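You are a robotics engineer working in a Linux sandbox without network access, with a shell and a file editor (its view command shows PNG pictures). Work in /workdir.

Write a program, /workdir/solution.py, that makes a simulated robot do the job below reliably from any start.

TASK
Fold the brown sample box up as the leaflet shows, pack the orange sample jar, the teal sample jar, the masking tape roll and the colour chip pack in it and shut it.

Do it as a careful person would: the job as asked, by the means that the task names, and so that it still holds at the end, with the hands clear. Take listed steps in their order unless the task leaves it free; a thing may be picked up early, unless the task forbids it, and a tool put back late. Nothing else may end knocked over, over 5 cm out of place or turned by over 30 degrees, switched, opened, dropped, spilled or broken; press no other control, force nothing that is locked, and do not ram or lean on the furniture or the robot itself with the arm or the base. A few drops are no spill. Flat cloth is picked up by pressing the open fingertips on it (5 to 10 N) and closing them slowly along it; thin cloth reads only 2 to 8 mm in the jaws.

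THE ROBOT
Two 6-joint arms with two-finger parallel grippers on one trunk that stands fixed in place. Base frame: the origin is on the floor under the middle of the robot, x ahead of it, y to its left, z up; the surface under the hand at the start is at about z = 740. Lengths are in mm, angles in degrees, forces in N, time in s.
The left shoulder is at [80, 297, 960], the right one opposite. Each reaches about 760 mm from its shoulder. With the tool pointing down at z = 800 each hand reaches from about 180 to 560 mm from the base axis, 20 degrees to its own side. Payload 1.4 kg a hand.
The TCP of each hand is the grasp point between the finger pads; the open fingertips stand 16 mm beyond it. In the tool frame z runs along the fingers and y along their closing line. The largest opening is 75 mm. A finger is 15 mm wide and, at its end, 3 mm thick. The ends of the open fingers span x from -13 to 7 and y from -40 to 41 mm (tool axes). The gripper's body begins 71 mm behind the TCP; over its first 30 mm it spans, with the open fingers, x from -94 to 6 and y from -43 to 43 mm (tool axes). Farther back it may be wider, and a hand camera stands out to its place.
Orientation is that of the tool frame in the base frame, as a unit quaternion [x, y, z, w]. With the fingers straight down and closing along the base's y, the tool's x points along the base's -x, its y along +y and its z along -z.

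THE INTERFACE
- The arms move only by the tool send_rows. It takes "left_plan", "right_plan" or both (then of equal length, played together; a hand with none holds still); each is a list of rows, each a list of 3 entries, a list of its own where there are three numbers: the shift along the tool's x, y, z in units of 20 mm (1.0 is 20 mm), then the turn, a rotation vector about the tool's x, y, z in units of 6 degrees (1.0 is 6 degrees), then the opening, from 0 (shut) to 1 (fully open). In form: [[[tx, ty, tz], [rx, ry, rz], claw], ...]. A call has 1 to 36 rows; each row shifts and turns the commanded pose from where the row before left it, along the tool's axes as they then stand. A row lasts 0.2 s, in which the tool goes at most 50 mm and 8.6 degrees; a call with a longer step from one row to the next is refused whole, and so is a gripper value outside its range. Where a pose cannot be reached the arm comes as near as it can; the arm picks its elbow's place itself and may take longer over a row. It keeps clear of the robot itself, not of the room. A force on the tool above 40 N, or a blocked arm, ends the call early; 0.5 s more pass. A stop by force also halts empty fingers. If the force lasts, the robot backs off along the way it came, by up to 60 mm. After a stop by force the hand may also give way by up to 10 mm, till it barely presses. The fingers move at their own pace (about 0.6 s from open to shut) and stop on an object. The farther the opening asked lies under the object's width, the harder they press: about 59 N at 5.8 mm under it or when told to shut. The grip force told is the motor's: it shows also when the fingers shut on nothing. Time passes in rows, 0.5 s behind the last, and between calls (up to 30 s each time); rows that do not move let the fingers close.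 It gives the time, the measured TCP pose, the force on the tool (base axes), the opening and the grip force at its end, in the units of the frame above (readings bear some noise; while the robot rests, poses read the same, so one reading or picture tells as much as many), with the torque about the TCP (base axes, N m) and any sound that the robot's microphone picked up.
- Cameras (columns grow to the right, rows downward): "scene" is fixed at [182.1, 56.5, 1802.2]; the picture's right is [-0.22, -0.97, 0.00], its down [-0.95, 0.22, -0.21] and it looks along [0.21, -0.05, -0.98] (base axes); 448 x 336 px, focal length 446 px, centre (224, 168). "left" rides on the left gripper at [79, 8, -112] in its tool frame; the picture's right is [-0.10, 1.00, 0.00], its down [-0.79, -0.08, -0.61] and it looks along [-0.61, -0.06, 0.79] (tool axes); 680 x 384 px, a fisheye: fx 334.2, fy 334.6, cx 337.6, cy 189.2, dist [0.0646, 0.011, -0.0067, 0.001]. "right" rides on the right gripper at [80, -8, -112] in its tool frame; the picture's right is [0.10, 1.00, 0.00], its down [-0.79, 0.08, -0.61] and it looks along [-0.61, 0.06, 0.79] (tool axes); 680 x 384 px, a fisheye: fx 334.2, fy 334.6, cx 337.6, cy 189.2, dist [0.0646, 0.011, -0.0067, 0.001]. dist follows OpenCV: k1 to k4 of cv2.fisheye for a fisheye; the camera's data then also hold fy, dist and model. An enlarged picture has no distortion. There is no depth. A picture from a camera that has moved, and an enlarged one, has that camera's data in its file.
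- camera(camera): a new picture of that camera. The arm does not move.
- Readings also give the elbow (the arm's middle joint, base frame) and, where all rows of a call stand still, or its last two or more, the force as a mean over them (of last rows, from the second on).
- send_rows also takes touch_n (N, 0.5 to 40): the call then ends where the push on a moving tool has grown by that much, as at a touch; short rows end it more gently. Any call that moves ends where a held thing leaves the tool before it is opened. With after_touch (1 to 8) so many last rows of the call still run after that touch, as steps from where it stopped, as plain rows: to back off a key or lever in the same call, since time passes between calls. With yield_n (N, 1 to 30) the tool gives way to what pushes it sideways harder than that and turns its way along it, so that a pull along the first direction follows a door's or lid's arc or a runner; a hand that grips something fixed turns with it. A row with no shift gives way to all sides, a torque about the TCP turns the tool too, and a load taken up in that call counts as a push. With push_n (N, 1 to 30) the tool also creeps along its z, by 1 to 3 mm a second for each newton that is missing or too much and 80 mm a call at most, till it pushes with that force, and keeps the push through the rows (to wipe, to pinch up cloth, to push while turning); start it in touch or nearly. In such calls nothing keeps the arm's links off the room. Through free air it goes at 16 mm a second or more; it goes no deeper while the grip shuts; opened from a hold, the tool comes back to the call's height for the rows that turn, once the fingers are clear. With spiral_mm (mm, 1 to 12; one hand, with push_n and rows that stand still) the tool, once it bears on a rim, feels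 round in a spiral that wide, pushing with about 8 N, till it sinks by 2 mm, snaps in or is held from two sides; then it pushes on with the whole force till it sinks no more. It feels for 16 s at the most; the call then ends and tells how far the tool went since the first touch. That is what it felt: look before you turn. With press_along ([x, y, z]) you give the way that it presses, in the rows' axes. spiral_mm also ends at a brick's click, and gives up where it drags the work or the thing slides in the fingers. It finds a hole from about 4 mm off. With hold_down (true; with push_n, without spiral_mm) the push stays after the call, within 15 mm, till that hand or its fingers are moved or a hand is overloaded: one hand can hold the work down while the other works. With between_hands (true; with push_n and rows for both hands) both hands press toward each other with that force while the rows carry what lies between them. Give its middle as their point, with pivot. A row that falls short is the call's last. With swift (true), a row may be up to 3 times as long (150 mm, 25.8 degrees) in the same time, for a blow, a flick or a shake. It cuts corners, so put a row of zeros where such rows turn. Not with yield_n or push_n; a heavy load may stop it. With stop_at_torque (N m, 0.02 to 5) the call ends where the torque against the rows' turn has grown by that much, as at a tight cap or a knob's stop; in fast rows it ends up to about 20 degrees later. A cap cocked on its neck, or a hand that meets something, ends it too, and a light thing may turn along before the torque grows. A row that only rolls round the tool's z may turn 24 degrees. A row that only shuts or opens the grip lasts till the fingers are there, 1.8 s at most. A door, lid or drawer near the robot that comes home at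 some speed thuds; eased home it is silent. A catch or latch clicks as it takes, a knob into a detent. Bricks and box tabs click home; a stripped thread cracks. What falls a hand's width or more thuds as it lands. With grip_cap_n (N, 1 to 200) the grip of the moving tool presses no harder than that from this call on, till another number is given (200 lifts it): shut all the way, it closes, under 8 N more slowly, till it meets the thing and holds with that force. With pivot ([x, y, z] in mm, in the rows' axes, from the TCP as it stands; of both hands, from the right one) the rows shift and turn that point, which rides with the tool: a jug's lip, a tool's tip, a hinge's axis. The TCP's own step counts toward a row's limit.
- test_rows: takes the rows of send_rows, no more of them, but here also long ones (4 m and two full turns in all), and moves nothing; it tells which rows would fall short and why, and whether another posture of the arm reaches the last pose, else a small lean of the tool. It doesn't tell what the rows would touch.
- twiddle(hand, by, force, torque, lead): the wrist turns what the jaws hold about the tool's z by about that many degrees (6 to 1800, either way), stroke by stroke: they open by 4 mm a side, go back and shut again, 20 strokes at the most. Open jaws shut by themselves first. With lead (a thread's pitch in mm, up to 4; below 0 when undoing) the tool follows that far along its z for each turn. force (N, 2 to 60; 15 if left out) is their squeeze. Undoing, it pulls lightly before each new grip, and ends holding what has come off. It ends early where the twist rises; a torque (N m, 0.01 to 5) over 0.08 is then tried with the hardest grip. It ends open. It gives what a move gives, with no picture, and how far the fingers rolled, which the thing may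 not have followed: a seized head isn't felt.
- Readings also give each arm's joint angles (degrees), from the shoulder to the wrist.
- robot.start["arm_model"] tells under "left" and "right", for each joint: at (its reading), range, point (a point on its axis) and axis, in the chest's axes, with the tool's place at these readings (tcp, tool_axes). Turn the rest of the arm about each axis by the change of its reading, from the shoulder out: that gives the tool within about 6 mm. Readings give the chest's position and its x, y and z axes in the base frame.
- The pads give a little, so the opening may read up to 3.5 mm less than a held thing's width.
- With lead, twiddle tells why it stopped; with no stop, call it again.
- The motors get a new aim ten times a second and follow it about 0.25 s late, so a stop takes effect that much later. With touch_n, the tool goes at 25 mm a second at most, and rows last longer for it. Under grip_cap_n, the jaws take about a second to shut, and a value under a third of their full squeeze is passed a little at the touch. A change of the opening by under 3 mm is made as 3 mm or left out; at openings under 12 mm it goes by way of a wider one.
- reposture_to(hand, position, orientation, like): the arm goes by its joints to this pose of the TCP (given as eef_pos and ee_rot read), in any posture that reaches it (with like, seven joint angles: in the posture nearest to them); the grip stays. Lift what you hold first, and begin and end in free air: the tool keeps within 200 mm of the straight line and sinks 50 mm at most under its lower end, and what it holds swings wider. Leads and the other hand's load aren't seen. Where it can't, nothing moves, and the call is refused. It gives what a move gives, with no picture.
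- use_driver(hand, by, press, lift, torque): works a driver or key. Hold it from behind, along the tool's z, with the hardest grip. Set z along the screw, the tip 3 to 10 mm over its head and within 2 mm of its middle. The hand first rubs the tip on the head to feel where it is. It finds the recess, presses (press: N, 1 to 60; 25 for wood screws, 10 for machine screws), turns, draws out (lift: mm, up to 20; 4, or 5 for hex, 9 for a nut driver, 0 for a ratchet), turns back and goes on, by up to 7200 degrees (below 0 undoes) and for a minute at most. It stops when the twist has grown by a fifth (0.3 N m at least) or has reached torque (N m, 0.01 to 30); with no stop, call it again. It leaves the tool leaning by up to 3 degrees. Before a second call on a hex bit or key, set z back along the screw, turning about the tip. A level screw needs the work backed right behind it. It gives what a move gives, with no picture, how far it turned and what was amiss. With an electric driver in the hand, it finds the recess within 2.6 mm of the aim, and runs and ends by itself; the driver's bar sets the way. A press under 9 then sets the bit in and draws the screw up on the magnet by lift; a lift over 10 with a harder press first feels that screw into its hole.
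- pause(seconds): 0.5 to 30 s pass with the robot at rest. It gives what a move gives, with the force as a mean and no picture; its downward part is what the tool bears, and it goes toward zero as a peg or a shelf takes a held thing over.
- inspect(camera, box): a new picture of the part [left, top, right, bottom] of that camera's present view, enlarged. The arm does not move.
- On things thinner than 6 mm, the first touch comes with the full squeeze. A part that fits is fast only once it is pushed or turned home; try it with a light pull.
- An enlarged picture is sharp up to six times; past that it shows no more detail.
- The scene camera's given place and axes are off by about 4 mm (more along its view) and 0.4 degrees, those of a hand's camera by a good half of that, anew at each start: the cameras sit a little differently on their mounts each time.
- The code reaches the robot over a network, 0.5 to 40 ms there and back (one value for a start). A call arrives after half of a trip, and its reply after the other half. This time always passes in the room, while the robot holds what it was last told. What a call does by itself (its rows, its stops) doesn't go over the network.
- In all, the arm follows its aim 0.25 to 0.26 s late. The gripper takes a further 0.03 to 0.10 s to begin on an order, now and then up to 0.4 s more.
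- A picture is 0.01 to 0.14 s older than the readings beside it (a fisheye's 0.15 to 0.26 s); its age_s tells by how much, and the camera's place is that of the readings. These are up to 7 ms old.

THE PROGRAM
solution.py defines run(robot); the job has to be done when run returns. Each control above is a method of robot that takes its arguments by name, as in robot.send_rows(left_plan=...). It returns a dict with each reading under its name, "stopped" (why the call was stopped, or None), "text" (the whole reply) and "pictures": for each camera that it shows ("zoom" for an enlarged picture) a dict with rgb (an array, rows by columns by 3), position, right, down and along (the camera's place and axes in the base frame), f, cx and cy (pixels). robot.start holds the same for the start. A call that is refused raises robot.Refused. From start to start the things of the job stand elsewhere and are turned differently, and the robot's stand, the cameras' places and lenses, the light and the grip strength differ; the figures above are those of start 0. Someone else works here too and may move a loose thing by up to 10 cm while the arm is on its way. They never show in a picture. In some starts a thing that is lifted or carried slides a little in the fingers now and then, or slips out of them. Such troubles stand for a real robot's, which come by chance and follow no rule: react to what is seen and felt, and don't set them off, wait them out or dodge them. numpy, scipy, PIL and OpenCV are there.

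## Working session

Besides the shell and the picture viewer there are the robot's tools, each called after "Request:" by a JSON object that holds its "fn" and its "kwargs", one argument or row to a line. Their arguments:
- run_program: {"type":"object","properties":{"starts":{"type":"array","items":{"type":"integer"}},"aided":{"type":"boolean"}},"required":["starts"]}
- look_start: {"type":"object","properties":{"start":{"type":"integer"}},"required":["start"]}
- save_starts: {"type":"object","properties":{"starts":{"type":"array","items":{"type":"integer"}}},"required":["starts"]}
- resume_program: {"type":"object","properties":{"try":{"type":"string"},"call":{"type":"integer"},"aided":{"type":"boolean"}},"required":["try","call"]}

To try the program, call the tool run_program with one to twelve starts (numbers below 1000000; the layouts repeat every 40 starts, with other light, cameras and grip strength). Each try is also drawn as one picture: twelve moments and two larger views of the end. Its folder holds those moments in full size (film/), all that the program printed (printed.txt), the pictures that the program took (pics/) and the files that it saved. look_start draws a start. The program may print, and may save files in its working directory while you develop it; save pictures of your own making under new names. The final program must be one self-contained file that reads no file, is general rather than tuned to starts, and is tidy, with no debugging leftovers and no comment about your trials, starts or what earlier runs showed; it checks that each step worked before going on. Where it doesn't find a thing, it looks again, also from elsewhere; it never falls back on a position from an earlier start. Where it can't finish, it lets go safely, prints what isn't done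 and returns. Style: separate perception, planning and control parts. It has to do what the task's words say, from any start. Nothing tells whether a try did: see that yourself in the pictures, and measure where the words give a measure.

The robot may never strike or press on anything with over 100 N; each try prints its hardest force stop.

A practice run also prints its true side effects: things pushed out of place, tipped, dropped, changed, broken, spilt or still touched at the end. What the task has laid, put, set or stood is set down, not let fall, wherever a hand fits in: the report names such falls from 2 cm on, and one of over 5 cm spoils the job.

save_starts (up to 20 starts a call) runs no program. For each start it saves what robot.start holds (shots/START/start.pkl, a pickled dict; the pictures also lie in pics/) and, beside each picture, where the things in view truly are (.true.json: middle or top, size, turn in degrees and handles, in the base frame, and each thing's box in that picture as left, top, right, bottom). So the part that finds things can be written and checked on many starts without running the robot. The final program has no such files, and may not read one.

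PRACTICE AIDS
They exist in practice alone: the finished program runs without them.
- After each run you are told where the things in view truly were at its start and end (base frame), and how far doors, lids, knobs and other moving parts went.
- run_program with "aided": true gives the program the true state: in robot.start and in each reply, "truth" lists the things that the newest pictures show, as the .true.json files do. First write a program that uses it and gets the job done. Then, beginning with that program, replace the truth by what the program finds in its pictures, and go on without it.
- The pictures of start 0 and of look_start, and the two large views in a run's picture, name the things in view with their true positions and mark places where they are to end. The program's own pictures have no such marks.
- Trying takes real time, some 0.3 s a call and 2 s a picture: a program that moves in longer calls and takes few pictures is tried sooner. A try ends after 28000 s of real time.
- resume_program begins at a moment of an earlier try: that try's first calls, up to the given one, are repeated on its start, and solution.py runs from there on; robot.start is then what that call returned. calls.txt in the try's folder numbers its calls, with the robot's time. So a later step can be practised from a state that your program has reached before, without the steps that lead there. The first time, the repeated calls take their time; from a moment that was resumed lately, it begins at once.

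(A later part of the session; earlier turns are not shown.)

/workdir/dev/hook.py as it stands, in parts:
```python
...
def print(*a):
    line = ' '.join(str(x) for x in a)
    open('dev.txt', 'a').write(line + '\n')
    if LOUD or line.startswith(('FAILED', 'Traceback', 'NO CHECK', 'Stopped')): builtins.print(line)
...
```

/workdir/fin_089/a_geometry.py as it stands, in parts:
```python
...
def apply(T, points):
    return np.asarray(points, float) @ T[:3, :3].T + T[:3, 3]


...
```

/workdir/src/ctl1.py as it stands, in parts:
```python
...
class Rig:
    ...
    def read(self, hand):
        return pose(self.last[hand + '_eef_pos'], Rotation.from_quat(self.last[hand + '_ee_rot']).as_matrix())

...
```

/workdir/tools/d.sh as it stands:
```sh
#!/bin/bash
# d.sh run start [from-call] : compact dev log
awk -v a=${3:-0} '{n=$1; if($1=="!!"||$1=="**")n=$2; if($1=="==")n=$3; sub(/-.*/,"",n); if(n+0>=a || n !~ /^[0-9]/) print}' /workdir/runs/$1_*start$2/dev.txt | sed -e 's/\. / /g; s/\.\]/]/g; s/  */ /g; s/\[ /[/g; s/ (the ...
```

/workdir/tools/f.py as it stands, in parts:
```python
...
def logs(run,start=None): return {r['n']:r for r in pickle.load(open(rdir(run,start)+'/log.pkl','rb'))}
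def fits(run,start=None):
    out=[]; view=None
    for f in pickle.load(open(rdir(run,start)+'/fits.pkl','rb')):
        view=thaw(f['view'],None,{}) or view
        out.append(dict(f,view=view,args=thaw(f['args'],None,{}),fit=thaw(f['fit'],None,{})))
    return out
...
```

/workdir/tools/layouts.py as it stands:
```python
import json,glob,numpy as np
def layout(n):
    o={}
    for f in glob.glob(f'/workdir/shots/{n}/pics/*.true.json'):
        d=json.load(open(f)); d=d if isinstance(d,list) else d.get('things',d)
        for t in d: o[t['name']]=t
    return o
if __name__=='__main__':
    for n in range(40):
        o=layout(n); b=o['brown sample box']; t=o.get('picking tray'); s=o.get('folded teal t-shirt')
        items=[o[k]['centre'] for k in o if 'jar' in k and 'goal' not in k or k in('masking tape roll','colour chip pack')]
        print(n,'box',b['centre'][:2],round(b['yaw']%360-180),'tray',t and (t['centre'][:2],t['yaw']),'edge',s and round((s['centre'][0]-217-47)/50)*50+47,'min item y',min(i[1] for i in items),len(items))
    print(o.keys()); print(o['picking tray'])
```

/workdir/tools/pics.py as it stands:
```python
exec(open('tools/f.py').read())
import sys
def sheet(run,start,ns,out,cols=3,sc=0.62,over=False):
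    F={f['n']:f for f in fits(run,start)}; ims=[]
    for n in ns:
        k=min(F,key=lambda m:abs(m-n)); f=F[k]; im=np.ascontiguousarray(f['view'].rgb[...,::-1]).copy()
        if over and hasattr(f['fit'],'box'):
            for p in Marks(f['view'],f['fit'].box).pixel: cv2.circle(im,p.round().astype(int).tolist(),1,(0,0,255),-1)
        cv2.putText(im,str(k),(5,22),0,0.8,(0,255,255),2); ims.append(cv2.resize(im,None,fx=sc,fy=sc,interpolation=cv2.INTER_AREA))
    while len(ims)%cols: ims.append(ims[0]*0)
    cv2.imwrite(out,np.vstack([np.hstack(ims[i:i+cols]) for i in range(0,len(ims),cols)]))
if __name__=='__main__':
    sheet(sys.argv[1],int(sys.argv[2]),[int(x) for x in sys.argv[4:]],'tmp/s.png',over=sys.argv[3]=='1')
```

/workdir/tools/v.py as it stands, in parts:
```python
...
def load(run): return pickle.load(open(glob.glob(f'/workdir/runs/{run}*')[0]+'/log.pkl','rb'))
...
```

```bash
cd /workdir; cat fin/d_control.py; sed -n 95,166p fin/b_model.py
```

```text
# ---------------------------------------------------------------- control

STIFFNESS = np.array([80, 80, 80, 20, 10, 10.0])
FRICTION = np.array([0.18, 1.1, 0.6, 0.55, 0.6, 0.6])
STRAIGHT = 17.0
EMPTY = 12.0


class Stopped(Failure):
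    """An arm met something that it should not have."""


class Dropped(Failure):
    """A thing slipped out of the fingers."""


def give(hand, q, wrench):
    """By how many degrees the joints yield when the tool exerts a wrench."""
    return np.degrees(joint_torques(hand, q, wrench) / STIFFNESS)


class Step:
    """A true tool pose, a jaw opening and the wrench that the tool is to exert there."""

    def __init__(self, T, jaws=None, force=(0, 0, 0), at=None, moment=(0, 0, 0), dwell=0):
        lever = np.zeros(3) if at is None else at - T[:3, 3]
        self.T, self.jaws, self.dwell = T, jaws, dwell
        self.presses = at if force[2] < -5 else None
        self.wrench = np.r_[force, np.cross(lever, force) + moment]


class Move:
    """Steps made in one go. Then, in this order, the arm may settle, work its jaws and wait.

    A gauged move compares the force felt with the one meant, and makes up for the arm's give till it stops pressing.
    A jerky move is one in which pressing fingertips slide; if that trips the force limit, it is made once more.
    """

    def __init__(self, *steps, stride=25, turn=5, lead=1.0, settle=0, jaws=None, grip=200, wait=0, gauged=False, jerky=False):
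        self.steps = [step if isinstance(step, Step) else Step(step) for step in steps]
        self.stride, self.turn, self.lead, self.gauged, self.jerky = stride, turn, lead, gauged, jerky
        self.settle, self.jaws, self.grip, self.wait = settle, jaws, grip, wait


class Arm:
    """Turns true tool poses into rows for one soft arm: its aim leads the goal by the joints' give and friction."""

    def __init__(self, hand, start):
        self.hand = hand
        self.update(start)
        self.calibration = Calibration(hand, inv(self.read) @ View(start['pictures'][hand]).T)
        self.view = self.calibration.correct(start['pictures'][hand], OPEN)
        self.jaws, self.adrift, self.load = min(self.width, OPEN), False, None
        self.resync()

    def update(self, reply):
        get = lambda key: reply[f'{self.hand}_{key}']
        self.read = pose(get('eef_pos'), Rotation.from_quat(get('ee_rot')).as_matrix())
        self.width, self.force, self.posture = get('width'), np.array(get('ft_force')), list(get('joint angles'))

    def resync(self):
        self.aim, self.goal, self.trim, self.gain = self.read, Step(self.at), np.zeros(6), 1.0

    @property
    def at(self):
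        return chain(self.hand, joints(self.hand, self.read) + self.calibration.offset)

    def room(self, T):
        return room(self.hand, T, self.calibration.offset)

    def command(self, q, wrench):
        q = q - self.calibration.offset + self.trim + give(self.hand, q, self.gain * wrench)
        q[2] = max(q[2], STRAIGHT)
        return chain(self.hand, np.clip(q, *LIMITS.T))

    def aims(self, move):
        aims, last = [], joints(self.hand, self.goal.T)
        for step in move.steps:
            self.jaws = self.jaws if step.jaws is None else float(np.clip(step.jaws, 0, OPEN))
            far, angle = gap(self.goal.T, step.T)
            push = np.linalg.norm(step.wrench[:3] - self.goal.wrench[:3])
            count = int(np.ceil(max(far / move.stride, angle / move.turn, push / 5, 0.1)))
            shares = np.arange(1, count + 1) / count
            if move.settle and step is move.steps[-1] and far > 12:
                shares = np.r_[shares * (far - 9), far - 6, far - 3, far] / far
            for s in shares:
                q = joints(self.hand, blend(self.goal.T, step.T, s))
                self.trim = np.clip(self.trim + 3 * (q - last), -move.lead * FRICTION, move.lead * FRICTION)
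                aims.append((self.command(q, (1 - s) * self.goal.wrench + s * step.wrench), self.jaws))
                last = q
            aims += aims[-1:] * step.dwell
            self.goal, self.gain = step, self.gain if step.wrench.any() else 1.0
        return aims

    def correction(self):
        """Aims that overcome the friction which keeps the joints short of the goal."""
        q = joints(self.hand, self.goal.T)
        error = q - joints(self.hand, self.at)
        held = joints(self.hand, self.aim) - joints(self.hand, self.read)
        way = np.sign(error)
        self.trim = np.where(abs(error) > 0.08, way * np.maximum(0.85 * FRICTION, way * held), 0.5 * held)
        return [(self.command(q, self.goal.wrench), self.jaws)] * 2

    def rows(self, aims):
        """Up to a call's worth of rows, each with its aim and the number of aims reached by then."""
        rows, last = [], self.aim
        for index, (T, jaws) in enumerate(aims):
            far, angle = gap(last, T)
            count, first = int(np.ceil(max(far / 48, angle / 8.3, 0.1))), last
            for s in np.arange(1, count + 1) / count:
                aim = blend(first, T, s)
                D, last = inv(last) @ aim, aim
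                row = [(D[:3, 3] / 20).tolist(), (rotvec(D[:3, :3]) / 6).tolist(), jaws / OPEN]
                rows.append((row, aim, index + int(s == 1)))
        return rows[:36]


class Rig:
    """Both arms, the cameras and the microphone."""

    def __init__(self, robot):
        self.robot, self.clicks = robot, 0
        self.arms = {hand: Arm(hand, robot.start) for hand in SIDE}

    def call(self, control, **arguments):
        try:
            reply = getattr(self.robot, control)(**arguments)
        except self.robot.Refused as refusal:
            for arm in self.arms.values():
                arm.goal = Step(arm.at)
            raise Stopped(f'{control} was refused: {refusal}')
        if 'left_eef_pos' in reply:
            for arm in self.arms.values():
                arm.update(reply)
        self.clicks += sum(line.count('click') for line in reply['text'].split('\n') if line.startswith('heard'))
        return reply

    def send(self, arm, aims, **options):
        """Plays aims. A stop takes both arms' aims back to where they are; a change in the grip is no reason to end."""
        other = next(other for other in self.arms.values() if other is not arm)
        while aims:
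            rows, targets, done = zip(*arm.rows(aims))
            reply = self.call('send_rows', **{arm.hand + '_plan': list(rows)}, **options)
            stopped = reply['stopped'] or ('would meet' in reply['text'] and 'it would have met the robot') or ''
            arm.adrift |= bool(stopped) or 'out of reach' in reply['text']
            eased_grip = 'held thing left' in stopped
            if arm.load and eased_grip:
                self.call('pause', seconds=2)
            dropped = arm.load and arm.width < EMPTY
            if dropped or stopped and not eased_grip:
                arm.resync()
            else:
                arm.aim = arm.read if stopped else targets[-1]
            if reply['stopped']:
                self.restore(other, keep=eased_grip or f'({other.hand} hand)' not in reply['text'])
            if dropped:
                thing, arm.load = arm.load, None
                raise Dropped(f'the {thing.name} slipped out of the fingers')
            if stopped and not eased_grip:
                raise Stopped(f'the {arm.hand} arm was stopped: {stopped}')
            row = re.search(r'stopped in row (\d+)', reply['text'])
            aims = aims[min(done[int(row[1]) - 1 if row else -1], len(aims) - 1) if stopped else done[-1]:]

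    def restore(self, arm, keep):
        """After the other arm's stop, an arm that was holding the box presses again."""
        pressing, arm.aim, arm.adrift = arm.aim, arm.read, True
        if keep and arm.goal.wrench.any():
            self.send(arm, [(blend(arm.read, pressing, 0.5), arm.jaws), (pressing, arm.jaws)])
        else:
            arm.resync()

    def make(self, arm, move):
        self.send(arm, arm.aims(move))
        for _ in range(3 if move.settle else 0):
            if gap(arm.at, arm.goal.T)[0] > move.settle:
                self.send(arm, arm.correction())
        if move.gauged:
            meant = arm.goal.wrench[:3]
            arm.gain = np.clip(arm.gain * (meant @ meant) / max(-arm.force @ meant, 1), 0.9, 1.5)
        if move.jaws is not None:
            arm.jaws, arm.load = float(move.jaws), None
            self.send(arm, [(arm.aim, arm.jaws)], grip_cap_n=move.grip)
        if move.wait:
            self.call('pause', seconds=move.wait)

    def perform(self, hand, *moves):
        for move in moves:
            try:
                self.make(self.arms[hand], move)
            except Stopped:
                if not move.jerky:
                    raise
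                self.make(self.arms[hand], move)

    def anchor(self, hand):
        """In free air: gives the arm a known aim again after it fell short of one."""
        arm = self.arms[hand]
        if arm.adrift:
            T = arm.read
            self.call('reposture_to', hand=hand, position=T[:3, 3].tolist(), like=arm.posture,
                      orientation=Rotation.from_matrix(T[:3, :3]).as_quat().tolist())
            arm.resync()
            arm.aim, arm.adrift = T, False

    def look(self, camera):
        """A view taken once the arms have come to rest, without what they hide."""
        self.call('pause', seconds=0.9)
        picture, own = self.call('camera', camera=camera)['pictures'][camera], self.arms.get(camera)
        view = own.calibration.correct(picture, own.width) if own else View(picture)
        for arm in self.arms.values():
            if arm.load:
                view.hide(apply(arm.at, [[0, 0, 8]]), 0.65 * arm.load.length)
            if arm is not own:
                elbow, wrist = linkage(arm.hand, joints(arm.hand, arm.at))[1][2:4]
                view.hide(hand_points(arm.at, arm.width), 11)
                view.hide(np.linspace(elbow, wrist, 10), 40)
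        return view

    def crease(self, name, along=0.0):
        parent, point, axis, _ = PANELS[name]
        P = self.poses()[parent]
        return apply(P, np.array([*point, 0.0]) + along * np.abs(axis)), P[:3, :3] @ axis

    def carried(self, name, T, **angles):
        """Where a pose that rides on a panel goes when creases turn to new angles."""
        return self.changed(**angles).poses()[name] @ inv(self.poses()[name]) @ T

    def corners(self):
        return np.concatenate([apply(P, np.c_[PANELS[name][3], np.zeros(len(PANELS[name][3]))])
                               for name, P in self.poses().items()])

    @property
    def opening(self):
        """By how many degrees the lid is raised from lying on the walls."""
        return 180 - self.angles['back'] - self.angles['lid']

    def covers(self, points):
        """Which points lie over the flat blank."""
        return np.array([self.clearance(point[None]) < 0 for point in np.c_[points, np.full(len(points), self.B[2, 3])]], bool)

    def clearance(self, points, skip=()):
        """About how far the nearest of some points is from the card."""
        nearest = min((self.changed(swings=(), **swing).clearance(points, skip) for swing in self.swings), default=np.inf)
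        for name, P in self.poses().items():
            if name not in skip:
                normals, offsets = PLANES[name]
                nearest = min(nearest, (apply(inv(P), points) @ normals.T - offsets).max(-1).min())
        return nearest


class Thing:
    """A thing to be packed: its size, its spot in the box, the paints of its top, and its pose once it has been seen."""

    def __init__(self, name, length, width, height, spot, pattern):
        self.name, self.length, self.width, self.height = name, length, width, height
        self.spot, self.pattern, self.T = spot, pattern, None

    @property
    def round(self):
        return self.length == self.width

    def placed(self, T):
        other = copy.copy(self)
        other.T = T
        return other

    def clearance(self, points):
        a, b, z = np.moveaxis(apply(inv(self.T), points), -1, 0)
        aside = np.hypot(a, b) - self.width / 2 if self.round else np.maximum(abs(a) - self.length / 2, abs(b) - self.width / 2)
        return np.maximum(aside, z - self.height).min()

    def lies_in(self, box):
        """Whether it lies in the box, out of the way of the wings and the tuck flap."""
        T = inv(box.B) @ self.T
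        half = self.width / 2 if self.round else abs(T[:2, :2]) @ [self.length / 2, self.width / 2]
        return bool(np.all(T[:2, 3] - half > [-84, -82]) and np.all(T[:2, 3] + half < [84, 68]))


def things_to_pack():
    """A pattern lists paints with their weights and the rings (radii) or bars (middle, length, width) that they fill."""
    orange = [('orange', 1, (-1, 18.5)), ('orange', -1, (21, 27)), ('teal', -0.6, (21, 27))]
    teal = [('teal', 1, (-1, 18.5)), ('teal', -1, (21, 27)), ('teal', -0.6, (27, 35))]
    roll = [('cream', 1, (15, 25)), ('cream', -0.6, (-1, 11)), ('cream', -0.4, (29, 34))]
    bars = [part for paint, middle in (('teal', -23), ('yellow', -13), ('pink', -3))
            for part in ((paint, 0.36, (middle, 7, 25)), (paint, -0.6, (17, 28, 34)), (paint, -0.3, (-32, 4, 34)))]
    return [Thing('orange sample jar', 39, 39, 30, (10, -44), orange),
            Thing('teal sample jar', 39, 39, 30, (-48, -44), teal),
            Thing('masking tape roll', 53, 53, 19, (40, 26), roll),
            Thing('colour chip pack', 64, 36, 18, (-38, 24), bars)]
```

```bash
cd /workdir; python3 tools/pics.py 089 50 0 779 845 864 878 910 913; python3 - <<'E'
exec(open('tools/f.py').read())
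L=logs('089','start50')
for n in range(863,871):
    r=L[n]; x=r['arms']['right']
    print(n,r['control'],'at tip',apply(x['at'],[0,0,16]),'z',x['at'][:3,2],'y',x['at'][:3,1],'goal',apply(x['goal'],[0,0,16]),x['width'],x['force'])
f=[f for f in fits('089','start50') if f['n']==864][-1]
print(f['fit'][1][:3,:], f['truth'][0][:3,3])
E
grep -n "chip\|tray" runs/089_start50/printed.txt | head; python3 -c "
import json,glob
for f in sorted(glob.glob('/workdir/shots/10/pics/*scene.true.json'))[:1]:
    for t in json.load(open(f)) if isinstance(json.load(open(f)),list) else json.load(open(f))['things']: print({k:v for k,v in t.items() if k!='box'})
" | grep -v "sample box" | cut -c1-220
```

```text
863 pause at tip [561.2   8.8 803.7] z [ 0.5 -0.  -0.9] y [ 0.1  1.  -0. ] goal [566.1   6.8 807.6] 59.7 [-1.0, 0.6, 0.8]
864 camera at tip [561.2   8.8 803.7] z [ 0.5 -0.  -0.9] y [ 0.1  1.  -0. ] goal [566.1   6.8 807.6] 59.7 None
865 send_rows at tip [566.4  -4.7 775.7] z [ 0.5 -0.1 -0.9] y [ 0.2  1.  -0. ] goal [585.8   5.3 807.6] 59.7 [-3.6, -2.9, -1.1]
866 send_rows at tip [580.8   3.6 755.8] z [ 0.5 -0.1 -0.9] y [ 0.2  1.  -0. ] goal [585.8   5.3 747.6] 59.7 [-1.9, -0.9, 2.5]
867 send_rows at tip [580.8   3.7 756. ] z [ 0.5 -0.1 -0.9] y [ 0.2  1.  -0. ] goal [580.8   3.6 755.8] 59.7 [-1.2, -0.4, 1.1]
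868 send_rows at tip [581.9   3.7 756.7] z [ 0.5 -0.1 -0.9] y [ 0.2  1.  -0. ] goal [580.8   3.6 755.8] 74.5 [1.6, 1.8, 1.3]
869 send_rows at tip [559.6   4.5 816.7] z [ 0.5 -0.1 -0.9] y [ 0.2  1.  -0. ] goal [560.4   8.2 819.9] 74.5 [-5.4, -3.2, -2.4]
870 reposture_to at tip [555.7   0.6 809.6] z [ 0.5 -0.1 -0.9] y [ 0.2  1.  -0. ] goal [560.4   8.2 819.9] 74.5 [4.8, 4.0, -0.1]
[[  1.    0.2   0.  584.2]
 [ -0.2   1.    0.    5.7]
 [  0.    0.    1.  743. ]] [ 409.  -156.   741.5]
1:FAILED in pack the colour chip pack could not be put in the box
{'name': 'orange sample jar', 'centre': [491.0, 92.0, 759.0], 'size': [39.0, 39.0, 30.0], 'yaw': -96.0, 'tilt': 0, 'foot_top_z': [744.0, 774.0]}
{'name': 'teal sample jar', 'centre': [483.0, 17.0, 759.0], 'size': [39.0, 39.0, 30.0], 'yaw': -96.0, 'tilt': 0, 'foot_top_z': [744.0, 774.0]}
{'name': 'masking tape roll', 'centre': [581.0, 81.0, 753.0], 'size': [53.0, 53.0, 19.0], 'yaw': 174.0, 'tilt': 0, 'foot_top_z': [744.0, 763.0]}
{'name': 'colour chip pack', 'centre': [573.0, 5.0, 753.0], 'size': [36.0, 64.0, 18.0], 'yaw': -96.0, 'tilt': 0, 'foot_top_z': [744.0, 762.0]}
{'name': 'picking tray', 'centre': [535.0, 49.0, 747.0], 'size': [170.0, 200.0, 14.0], 'yaw': -96.0, 'tilt': 0, 'foot_top_z': [740.0, 754.0]}
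```

View /workdir/tmp/s.png

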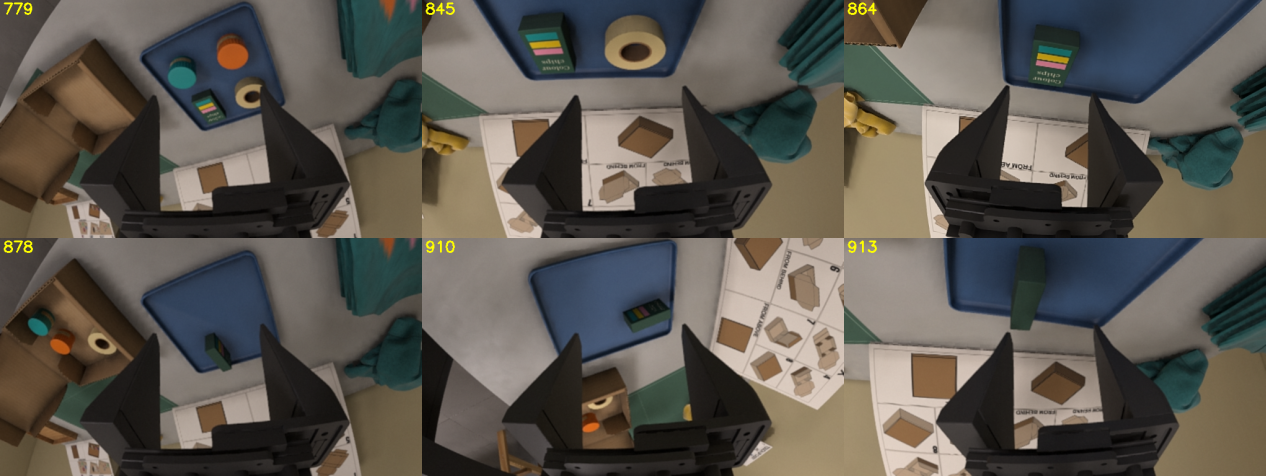

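```bash
cd /workdir; sed -n 85,195p fin/a_geometry.py
```

```text
def about(point, axis, degrees):
    R = rot(axis, degrees)
    return pose(point - R @ point, R)


def axes(z, x):
    """Tool orientation whose fingers point along z and whose camera side faces x."""
    z = unit(z)
    x = unit(np.asarray(x, float) - np.dot(x, z) * z)
    return np.column_stack([x, np.cross(z, x), z])


DOWN = axes(-Z, -X)


def tip_pose(tip, R, y=0.0):
    """Tool pose that puts a fingertip, y along the closing line from the middle, at a point."""
    return pose(np.asarray(tip, float) - R @ np.array([0, y, TIP]), R)


def blend(A, B, s):
    R = A[:3, :3] @ cv2.Rodrigues(np.radians(s * rotvec(A[:3, :3].T @ B[:3, :3])))[0]
    return pose((1 - s) * A[:3, 3] + s * B[:3, 3], R)


def gap(A, B):
    return np.linalg.norm(A[:3, 3] - B[:3, 3]), np.linalg.norm(rotvec(A[:3, :3].T @ B[:3, :3]))


def solve_arm(hand, T):
    """Elbow-up joint angles for tool poses, and the length by which the arm could still stretch."""
    s = SIDE[hand]
    x, y, z, p = (np.moveaxis(T[..., :3, column], -1, 0) for column in range(4))
    w = p - 166.3 * z - 44 * x
    ahead, aside, up = w[0] - 60, w[1] - 300 * s, w[2] - 960
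    yaw = np.arctan2(aside, ahead)
    radial = lambda v: np.cos(yaw) * v[0] + np.sin(yaw) * v[1]
    pitch = np.arctan2(radial(z), z[2]) % (2 * np.pi)
    swing = np.arccos(np.clip(s * (np.sin(yaw) * z[0] - np.cos(yaw) * z[1]), -1, 1))
    square = lambda v: np.cos(pitch) * radial(v) - np.sin(pitch) * v[2]
    roll = s * np.arctan2(square(y), square(x))
    r, h = np.hypot(ahead, aside) - 20 - 74 * np.sin(pitch), up - 74 * np.cos(pitch)
    a, b, crank = 264.0, np.hypot(60, 245), np.arctan2(60, 245)
    d = np.hypot(r, h)
    bend = np.arccos(np.clip((d * d - a * a - b * b) / (2 * a * b), -1, 1))
    shoulder = np.arctan2(r, h) - np.arctan2(b * np.sin(bend), a + b * np.cos(bend))
    elbow = bend + crank
    return np.degrees(np.stack([-s * yaw, shoulder, elbow, pitch - shoulder - elbow, swing, roll], -1)), a + b - d


def joints(hand, T):
    return solve_arm(hand, T)[0]


def linkage(hand, q):
    """Tool pose for six joint angles, with a point on each joint's axis and that axis."""
    s = SIDE[hand]
    rest = np.array([[60, 300 * s, 960], [80, 300 * s, 960], [80, 300 * s, 1224], [20, 300 * s, 1469],
                     [20, 300 * s, 1543], [20, 300 * s, 1543]], float)
    T, points, directions = np.eye(4), [], []
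    for point, axis, angle in zip(rest, (-s * Z, Y, Y, Y, -s * X, Y), q):
        points.append(apply(T, point))
        directions.append(T[:3, :3] @ axis)
        T = T @ about(point, axis, angle)
    return T @ pose([64, 133.7 * s, 1543], axes(-s * Y, X)), np.array(points), np.array(directions)


def chain(hand, q):
    return linkage(hand, q)[0]


def joint_torques(hand, q, wrench):
    """Torques (N m) with which the tool exerts a force (N) and a moment about the TCP (N mm)."""
    T, points, directions = linkage(hand, q)
    return ((np.cross(T[:3, 3] - points, wrench[:3]) + wrench[3:]) * directions).sum(1) / 1000


BALLS = np.array([[-15, 0, -13, 1], [87, 0, -121, 1], [-41, 0, -68, 1], [-44, 0, -166, 1.0]])
RADII = np.array([53, 27, 79, 36])


def body_clearance(T):
    """Distance of the hand, as balls round its fingers, camera, body and wrist, from the platform and the arms' columns."""
    x, y, z = np.moveaxis(T[..., :3, :] @ BALLS.T, -2, 0)
    platform = np.hypot(np.maximum(x - PLATFORM, 0), np.maximum(z - 847, 0)) - RADII
    column = np.hypot(x - 84, abs(y) - 300) - RADII - 25
    return np.minimum(platform[..., :3].min(-1), column[..., 1::2].min(-1))


def room(hand, T, offset=0):
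    """How far tool poses lie inside what the arm can do; negative where it cannot take them."""
    q, stretch = solve_arm(hand, T)
    free = np.minimum(q - offset - LIMITS[:, 0], LIMITS[:, 1] - q + offset).min(-1)
    return np.minimum(np.minimum(stretch, free), (body_clearance(T) - 8) / 2)


def hand_shape():
    """Points on one finger, with y from its pad, and on the hand's body and camera."""
    finger = [(x, y, TIP - s) for s in range(8, 81, 8) for y in (0, min(3 + 0.3 * s, 24))
              for x in np.linspace(np.interp(s, (0, 20, 40, 54, 64, 70), (-6, -23, -40, -58, -78, -98)), 7, 3 + s // 10)]
    block = lambda *spans: list(itertools.product(*(np.linspace(a, b, int((b - a) / 18) + 2) for a, b in spans)))
    body = block((-96, 6), (-43, 43), (-88, -66)) + block((-73, -15), (-29, 29), (-200, -100))
    return np.array(finger), np.array(body + block((72, 100), (-20, 20), (-138, -107)))


FINGER, BODY = hand_shape()


def hand_points(T, width):
    finger = FINGER + [0, width / 2, 0]
    return apply(T, np.r_[finger, finger * [1, -1, 1], BODY])
```

```bash
cd /workdir; grep -n "\*\*\|force\|STOPPED\|RAISED\|CK" runs/089_start46/dev.txt | cut -c1-170; cat runs/089_start46/printed.txt | head -20; python3 -c "
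import json,glob
f=glob.glob('/workdir/shots/6/pics/*scene.true.json')[0]
d=json.load(open(f))
for t in d if isinstance(d,list) else d['things']: print({k:v for k,v in t.items() if k!='box'})
" | cut -c1-200 | grep -v "sample box "
```

```text
8:== CK 87 t 187 next fold_sides real 182
9:   !! 96 stopped in row 1 (right hand): the force on the tool passed its limit at 40 N (the readings are from after the stop)
14:== CK 125 t 261 next fold_sides real 296
28:== CK 218 t 482 next fold_sides real 574
29:== CK 219 t 483 next fold_ears real 575
32:== CK 235 t 513 next fold_ears real 608
47:== CK 335 t 731 next fold_front real 913
60:413-420 lock room 13 cost 0 al 0.32/133 [ 8.6  1.9 -3.5 -1.1] STOPPED
74:== CK 509 t 1078 next fold_wings real 1329
79:== CK 545 t 1154 next fold_wings real 1432
88:== CK 615 t 1298 next fold_wings real 1593
89:== CK 616 t 1299 next fold_flap real 1593
94:== CK 652 t 1364 next fold_flap real 1670
95:== CK 653 t 1365 next raise_lid real 1670
105:== CK 712 t 1497 next pack real 1868
184:1011 RAISED the masking tape roll could not be put in the box
216:   !! 1145 stopped in row 2 (left hand): the force on the tool passed its limit at 46 N (the readings are from after the stop)
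218:1137-1147 place left 0 room 16 cost 0 al 0.68/189 [-5.7  2.4 -0.3 -0.1] STOPPED
220:   !! 1157 stopped in row 2 (left hand): the force on the tool passed its limit at 42 N (the readings are from after the stop)
222:1147-1159 place left 0 room 16 cost 0 al 0.68/186 [-3.4  3.4 -0.5  0.2] STOPPED
246:== CK 1237 t 2386 next shut real 2716
264:== CK 1305 t 2518 next end real 2888
{'name': 'brown sample box', 'centre': [419.0, -106.0, 741.0], 'size': [183.0, 173.0, 3.0], 'yaw': -174.0, 'tilt': 0, 'foot_top_z': [740.0, 743.0]}
{'name': 'orange sample jar', 'centre': [320.0, 238.0, 759.0], 'size': [39.0, 39.0, 30.0], 'yaw': -76.0, 'tilt': 0, 'foot_top_z': [744.0, 774.0]}
{'name': 'teal sample jar', 'centre': [339.0, 164.0, 759.0], 'size': [39.0, 39.0, 30.0], 'yaw': -76.0, 'tilt': 0, 'foot_top_z': [744.0, 774.0]}
{'name': 'masking tape roll', 'centre': [408.0, 258.0, 753.0], 'size': [53.0, 53.0, 19.0], 'yaw': -166.0, 'tilt': 0, 'foot_top_z': [744.0, 763.0]}
{'name': 'colour chip pack', 'centre': [427.0, 185.0, 753.0], 'size': [36.0, 64.0, 18.0], 'yaw': -76.0, 'tilt': 0, 'foot_top_z': [744.0, 762.0]}
{'name': 'picking tray', 'centre': [376.0, 213.0, 747.0], 'size': [170.0, 200.0, 14.0], 'yaw': -76.0, 'tilt': 0, 'foot_top_z': [740.0, 754.0]}
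```

View /workdir/runs/089_start46/film.png

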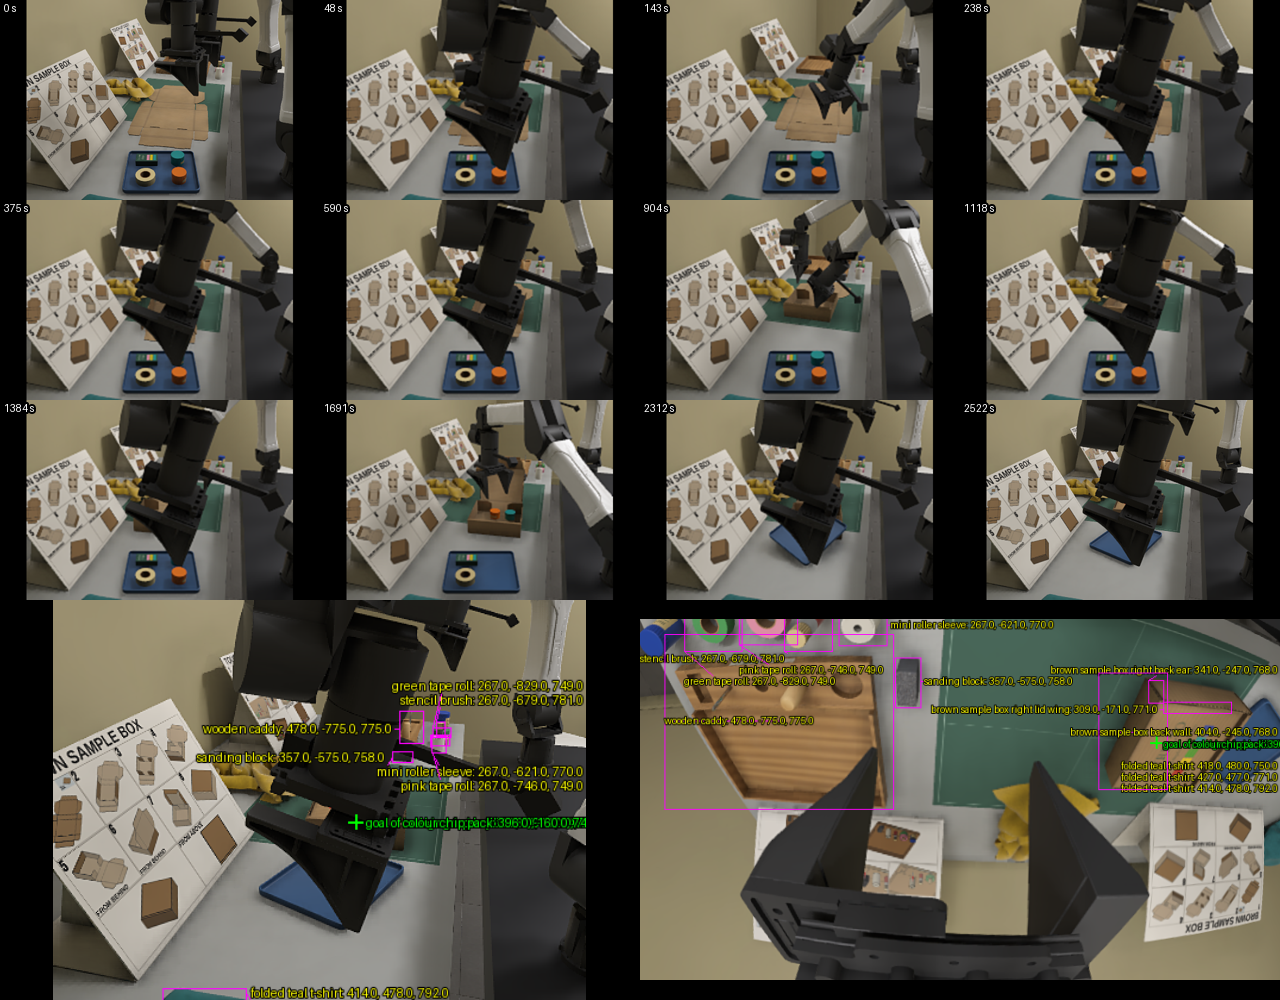

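```bash
cd /workdir; W=135 tools/d.sh 089 46 712 | grep -v heldleft | head -175
```

```text
table edge 200.0 right -525.0 tray [381.4 219 ] [184.1 216.3] [376.0, 213.0, 747.0]
== CK 712 t 1497 next pack real 1868
716 thing orange 1.00 [315 249] [-4.9 10.7] 0 uv [-100 335]
716 thing teal s 0.99 [336 175] [-2.9 11.2] 0 uv [-87 260]
716 thing maskin 0.53 [401 271] [-7.4 13.2] 0 uv [-13 348]
716 thing colour 1.04 [423 198] [-3.9 12.7] 0 uv [2 272]
719 thing maskin 0.51 [401 271] [-7.4 13.2] 0 uv [-13 348]
722 thing maskin 0.22 [646 -206] [237.7 -463.6] 0 uv [179 -153]
725 thing maskin 0.99 [403 258] [-4.5 0.1] 0 uv [-20 336]
728 thing maskin 1.00 [403 271] [-4.8 13.3] 0 uv [-19 349]
729-743 carry [400 -70 5] room 33 cost 0 al 0.92/129 [-5.6 3.1 1.1 -0.4] 
746 see 0.95 [397 -68 4] err [8 4 0] near 90/90 far 92/89
750 thing orange 0.98 [315 249] [-4.6 11 ] 0 uv [-57 322]
757 did left rating 11 tilt 20 w 38.5
768 did left rating 11 tilt 20 w 50.7
757-768 place left 20 room 13 cost 1 al 0.76/115 [-3.7 4.5 -1.5 0.1] 
770 thing orange 0.99 [406 -107] [1.2 7.1] 0 uv [6 -39]
773 thing teal s 0.97 [335 175] [-4.1 11.5] 0 uv [-44 247]
778 did left rating 12 tilt 0 w 38.7
789 did left rating 8 tilt 0 w 50.7
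778-789 place left 0 room 17 cost 4 al 0.91/164 [-6.5 5.1 -0.1 1 ] 
791 thing teal s 0.86 [347 -109] [0.9 8.6] 0 uv [-53 -37]
794 thing maskin 0.99 [400 272] [-7.5 13.6] 0 uv [29 338]
799 did left rating 12 tilt 0 w 53.8
810 did left rating 12 tilt 0 w 65.0
799-810 place left 0 room 16 cost 0 al 0.93/195 [-6.4 6.6 -0.8 0.7] 
812 thing maskin 0.15 [356 -99] [-52.2 -358.3] 0 uv [-43 -28]
815 thing maskin 0.14 [343 -97] [-65.2 -356.3] 0 uv [-56 -25]
818 thing maskin 0.60 [402 270] [-5.9 10.7] 0 uv [31 336]
821 thing maskin 1.00 [401 273] [-7.1 14 ] 0 uv [30 340]
826 did left rating 12 tilt 0 w 53.8
837 did left rating 12 tilt 0 w 65.0
826-837 place left 0 room 16 cost 0 al 0.93/194 [-5.8 6.5 -1 0.7] 
839 thing maskin 0.15 [359 -99] [-48.6 -357.9] 0 uv [-40 -28]
842 thing maskin 0.13 [343 -94] [-64.6 -352.9] 0 uv [-55 -22]
845 thing maskin 0.59 [402 271] [-5.9 12.2] 0 uv [31 338]
848 thing maskin 1.00 [401 273] [-7.1 14 ] 0 uv [30 340]
855 did left rating 12 tilt 0 w 53.8
866 did left rating 12 tilt 0 w 64.7
855-866 place left 0 room 16 cost 0 al 0.91/189 [-6.4 -1.1 -1.2 0.5] 
868 thing maskin 0.16 [358 -102] [-50.1 -362.1] 0 uv [-42 -31]
871 thing maskin 0.16 [445 -139] [37.4 -399.1] 0 uv [43 -75]
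874 thing maskin 0.59 [402 273] [-5.9 12.7] 0 uv [31 339]
877 thing maskin 1.00 [401 274] [-7.1 14.5] 0 uv [30 341]
882 did left rating 12 tilt 0 w 53.8
893 did left rating 12 tilt 0 w 65.0
882-893 place left 0 room 16 cost 0 al 0.90/187 [-4.9 6.4 -1.1 0.5] 
895 thing maskin 0.13 [416 -78] [8.4 -338.8] 0 uv [19 -11]
898 thing maskin 0.14 [343 -100] [-64.6 -360.8] 0 uv [-56 -28]
901 thing maskin 0.61 [402 274] [-5.9 13.2] 0 uv [31 341]
904 thing maskin 1.00 [401 276] [-7.1 15 ] 0 uv [30 343]
909 did left rating 12 tilt 0 w 53.8
920 did left rating 12 tilt 0 w 64.7
909-920 place left 0 room 16 cost 0 al 0.93/189 [-5.3 5.7 -0.9 0.3] 
922 thing maskin 0.12 [355 -99] [-52.8 -361.6] 0 uv [-44 -27]
925 thing maskin 0.13 [465 -134] [57.2 -397.1] 0 uv [63 -71]
928 thing maskin 0.59 [402 274] [-5.9 11.2] 0 uv [31 341]
931 thing maskin 1.00 [401 276] [-7.1 13 ] 0 uv [30 343]
936 did left rating 12 tilt 0 w 53.8
947 did left rating 12 tilt 0 w 65.0
936-947 place left 0 room 16 cost 0 al 0.94/191 [-3.8 5.5 -1 0.2] 
949 thing maskin 0.14 [358 -103] [-50.1 -366.6] 0 uv [-42 -32]
952 thing maskin 0.16 [480 -105] [71.9 -369.1] 0 uv [80 -43]
955 thing maskin 0.60 [402 276] [-5.9 11.7] 0 uv [31 342]
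958 thing colour 1.05 [420 199] [-6.6 13.5] 0 uv [44 265]
965 did left rating 12 tilt 0 w 35.1
976 did left rating 8 tilt 0 w 48.1
965-976 place left 0 room 19 cost 4 al 0.90/152 [-3.6 4.9 -1.5 0 ] 
978 thing colour 1.07 [350 -40] [-1.9 10.4] 0 uv [-45 32]
981 thing colour 1.05 [349 -41] [-3.1 9.1] 0 uv [-46 31]
988 did left rating 8 tilt 0 w 35.1
999 did left rating 8 tilt 0 w 48.1
988-999 place left 0 room 19 cost 4 al 0.92/154 [-3.5 4.8 -1.9 0 ] 
1001 thing colour 1.06 [353 -42] [-1.6 10.7] 0 uv [-42 29]
1005 see 0.93 [398 -67 4] err [7 6 1] 
1007 thing orange 0.63 [415 -111] [9 3.3] 0 uv [14 -44]
1007 thing teal s 0.90 [355 -114] [8 4.3] 0 uv [-46 -43]
1007 thing maskin 0.23 [325 -4] [-83 -268.2] 0 uv [-68 68]
1007 thing colour 1.04 [361 -46] [6 6.8] 0 uv [-36 24]
1011 thing maskin 1.00 [402 278] [-6.1 14.5] 0 uv [29 345]
1011 RAISED the masking tape roll could not be put in the box
1015 see 0.97 [399 -67 4] err [8 6 1] front 89/90 inner 180/179? back 37/38 lid 3/2 flap 52/58 far 90/89 fw 90/89 ffe 90/90? fbe 87/87 
1019 thing maskin 1.00 [401 279] [-7.4 14.7] 0 uv [27 344]
1026 did left rating 12 tilt 0 w 53.8
1037 did left rating 12 tilt 0 w 65.0
1026-1037 place left 0 room 16 cost 0 al 0.94/191 [-6.1 3.5 -1 0.4] 
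1039 thing maskin 0.16 [417 -76] [10.3 -340.3] 0 uv [18 -11]
1042 thing maskin 0.18 [341 -23] [-65.7 -287.3] 0 uv [-54 47]
1045 thing maskin 0.61 [401 277] [-6.4 13.2] 0 uv [27 343]
1048 thing maskin 1.00 [401 279] [-6.1 15 ] 0 uv [27 344]
1054 did left rating 12 tilt 0 w 52.0
1065 did left rating 12 tilt 0 w 64.7
1054-1065 place left 0 room 16 cost 0 al 0.92/193 [-5.9 3 -1.1 0.4] 
1067 thing maskin 0.16 [398 -48] [-9.3 -314.9] 0 uv [0 19]
1070 thing maskin 0.18 [343 -23] [-64.3 -290.4] 0 uv [-53 47]
1073 thing maskin 0.60 [401 280] [-6.4 13.2] 0 uv [27 346]
1076 thing maskin 1.00 [399 280] [-7.6 13.5] 0 uv [26 346]
1083 did left rating 12 tilt 0 w 53.8
1094 did left rating 12 tilt 0 w 65.0
1083-1094 place left 0 room 16 cost 0 al 0.92/191 [-4.7 2.9 -1.3 0.3] 
1096 thing maskin 0.16 [420 -78] [15.7 -350.5] 0 uv [20 -13]
1099 thing maskin 0.16 [365 -58] [-39.3 -330.5] 0 uv [-33 10]
1102 thing maskin 0.61 [398 285] [-6.4 12.7] 0 uv [24 350]
1105 thing maskin 0.99 [396 285] [-7.6 13 ] 0 uv [23 351]
1110 did left rating 12 tilt 0 w 52.0
1121 did left rating 12 tilt 0 w 65.0
1110-1121 place left 0 room 16 cost 0 al 0.94/190 [-4.7 3.2 -1 0.3] 
1123 thing maskin 0.17 [420 -77] [15.7 -350.4] 0 uv [20 -12]
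1126 thing maskin 0.17 [342 -24] [-61.8 -297.4] 0 uv [-53 46]
1129 thing maskin 0.67 [398 286] [-6.4 13.2] 0 uv [24 352]
1132 thing maskin 1.00 [398 286] [-6.1 13.5] 0 uv [24 352]
1137 did left rating 12 tilt 0 w 55.1
 !! 1145 row 2 (left): force at 46 N
1147 did left rating 12 tilt 0 w 53.3
1137-1147 place left 0 room 16 cost 0 al 0.68/189 [-5.7 2.4 -0.3 -0.1] STOPPED
 !! 1157 row 2 (left): force at 42 N
1159 did left rating 12 tilt 0 w 52.3
1147-1159 place left 0 room 16 cost 0 al 0.68/186 [-3.4 3.4 -0.5 0.2] STOPPED
1171 did left rating 12 tilt 0 w 65.0
1159-1171 place left 0 room 16 cost 0 al 0.77/188 [-3.7 3.3 -1.2 0.3] 
1173 thing maskin 0.35 [367 48] [-37.5 27 ] 18 uv [-23 117]
1176 thing maskin 0.22 [407 125] [15 19] 19 uv [22 190]
1179 thing maskin 0.85 [392 163] [6.6 8.2] 19 uv [9 230]
1182 thing maskin 0.89 [386 166] [0.9 11.5] 19 uv [4 233]
1189 did left rating 12 tilt 0 w 53.8
1203 did left rating 12 tilt 0 w 65.0
1189-1203 place left 0 room 16 cost 0 al 0.70/220 [-4.4 -4.7 -1.5 4.5] 
1205 thing maskin 0.94 [448 -44] [2.9 11.6] 0 uv [51 19]
1210 see 0.88 [395 -48 10] err [6 6 1] 
1213 see+ 0.62 [398 -48 9] err [9 6 -0] 
1215 thing orange 0.91 [418 -90] [10.7 4.5] 0 uv [13 -44]
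1215 thing teal s 0.99 [358 -99] [8.7 4.5] 0 uv [-48 -44]
1215 thing maskin 0.21 [347 -81] [-97.8 -24.5] 0 uv [-55 -24]
1215 thing colour 1.04 [359 -31] [9.2 6 ] 0 uv [-36 23]
1219 thing maskin 0.26 [643 -199] [197.7 -143.2] 0 uv [218 -188]
1222 thing maskin 0.07 [209 88] [-236.4 144.2] 0 uv [-166 164]
1225 thing maskin 0.21 [450 -56] [5.2 0.5] 0 uv [50 -16]
1228 thing maskin 0.48 [752 -202] [306.9 -145.6] 0 uv [326 -207]
1231 thing maskin 0.24 [828 -310] [383.2 -253.9] 0 uv [384 -326]
1235 thing maskin 0.98 [445 -46] [-0.3 9.8] 0 uv [46 -6]
== CK 1237 t 2386 next shut real 2716
1237-1247 carry [400 -80 0] room 30 cost 0 al 0.64/129 [0.1 -1 1.4 0.2] 
1250 see 0.85 [402 -82 0] err [8 5 0] near 88/89 far 90/89
1254 al 0.40/208 [-2.1 -0.7 -0.9 -0.7]
1257 see 0.84 [377 -161 1] err [3 9 2] 
1251-1266 backstop room 15 cost 0 al 0.81/195 [3 -2.4 -0.8 -0.4] 
1266-1275 lower_lid room 7 cost 2 al 0.79/107 [3 -1.5 0.1 -1.2] 
1281 see 0.89 [396 -160 5] err [-0 5 1] lid 66/67 flap 84/58
 flap [86.6 76.6] true [101.7 88.5] L [-6.6 122.9 65.9] back 90
1284 see 0.96 [399 -159 5] err [3 6 1] lid 67/67 flap 60/61
 flap [100.5 88.7] true [100.2 87.4] L [-10.5 100.4 63.6] back 90
1287 see 0.94 [397 -160 5] err [1 5 1] lid 66/66 flap 73/74
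 flap [92.5 84.6] true [92.2 83.2] L [-12.4 92.9 60.5] back 90
1290 see 0.94 [398 -160 5] err [1 4 1] lid 64/63 flap 87/88
 flap [81.6 85.9] true [81.4 84.9] L [-13.3 82.7 62.6] back 90
1293 see 0.95 [398 -160 5] err [1 4 1] lid 63/62 flap 96/97
 flap [74.7 84.9] true [74.7 84.1] L [-13.5 76.4 62 ] back 90
1304 see 0.99 [402 -154 6] err [6 4 1] back 91/88 lid 89/94 flap 86/86?
== CK 1305 t 2518 next end real 2888
cpu 168 real 2890
```

```bash
cd /workdir; grep -rn "thing.width)" --include=*.py fin_087 src exp 2>/dev/null | head; for r in $(ls -d runs/0[5-8]* ); do grep -l "def plan_pick" $r/solution.py >/dev/null 2>&1 && echo $r $(grep -A5 "def plan_pick" $r/solution.py | grep -o "Move(Step(pose(60 \* Z) @ T, thing.width), stride=15)\|Move(pose(60 \* Z) @ T, stride=15)" ); done | awk '{k=$2 $3 $4 $5 $6 $7 $8; if(k!=p)print; p=k}'; python3 - <<'E'
exec(open('tools/f.py').read())
L=logs('089','start46')
for n in list(range(773,780))+list(range(794,802)):
    r=L[n]; x=r['arms']['left']
    g=re.search('left_finger_force: ([\d.]+)',r['text'])
    print(n,r['control'],apply(x['at'],[0,0,16]),x['width'],g and g[1])
E
```

```text
fin_087/e_planning.py:532:                               Move(Step(pose(60 * Z) @ T, thing.width), stride=15)], ['base'], grip_cost(hand, pitch), things=others)
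runs/067_start1 Move(Step(pose(60 NOTES.md __pycache__ b.sh build.sh dev exp fin fin_064 fin_067 fin_080 fin_085 fin_087 fin_089 m.sh pics runs shots solution.py src start0 tmp tools Z) @ T, thing.width), stride=15)
773 camera [332.6 177.  805.7] 60.6 None
774 send_rows [330.9 177.3 804.7] 60.6 0.0
775 send_rows [331.4 177.2 747.1] 60.6 0.1
776 send_rows [331.  176.2 747.7] 60.6 0.0
777 send_rows [331.2 176.  747.7] 38.7 10.8
778 send_rows [333.6 175.3 806.3] 38.7 10.8
779 send_rows [ 347.8 -117.1  823.9] 38.7 11.2
794 camera [400.1 272.5 807.1] 74.6 None
795 send_rows [396.3 273.2 805.1] 74.6 0.0
796 send_rows [397.4 273.3 749. ] 74.6 0.0
797 send_rows [396.9 271.6 747. ] 74.6 0.1
798 send_rows [396.6 270.9 746.8] 51.0 14.1
799 send_rows [398.2 271.8 807.2] 53.8 0.0
800 send_rows [435.2 -37.1 825.7] 53.8 0.0
801 pause [435.5 -37.4 825.5] 53.8 0.1<stdin>:5: SyntaxWarning: invalid escape sequence '\d'
```

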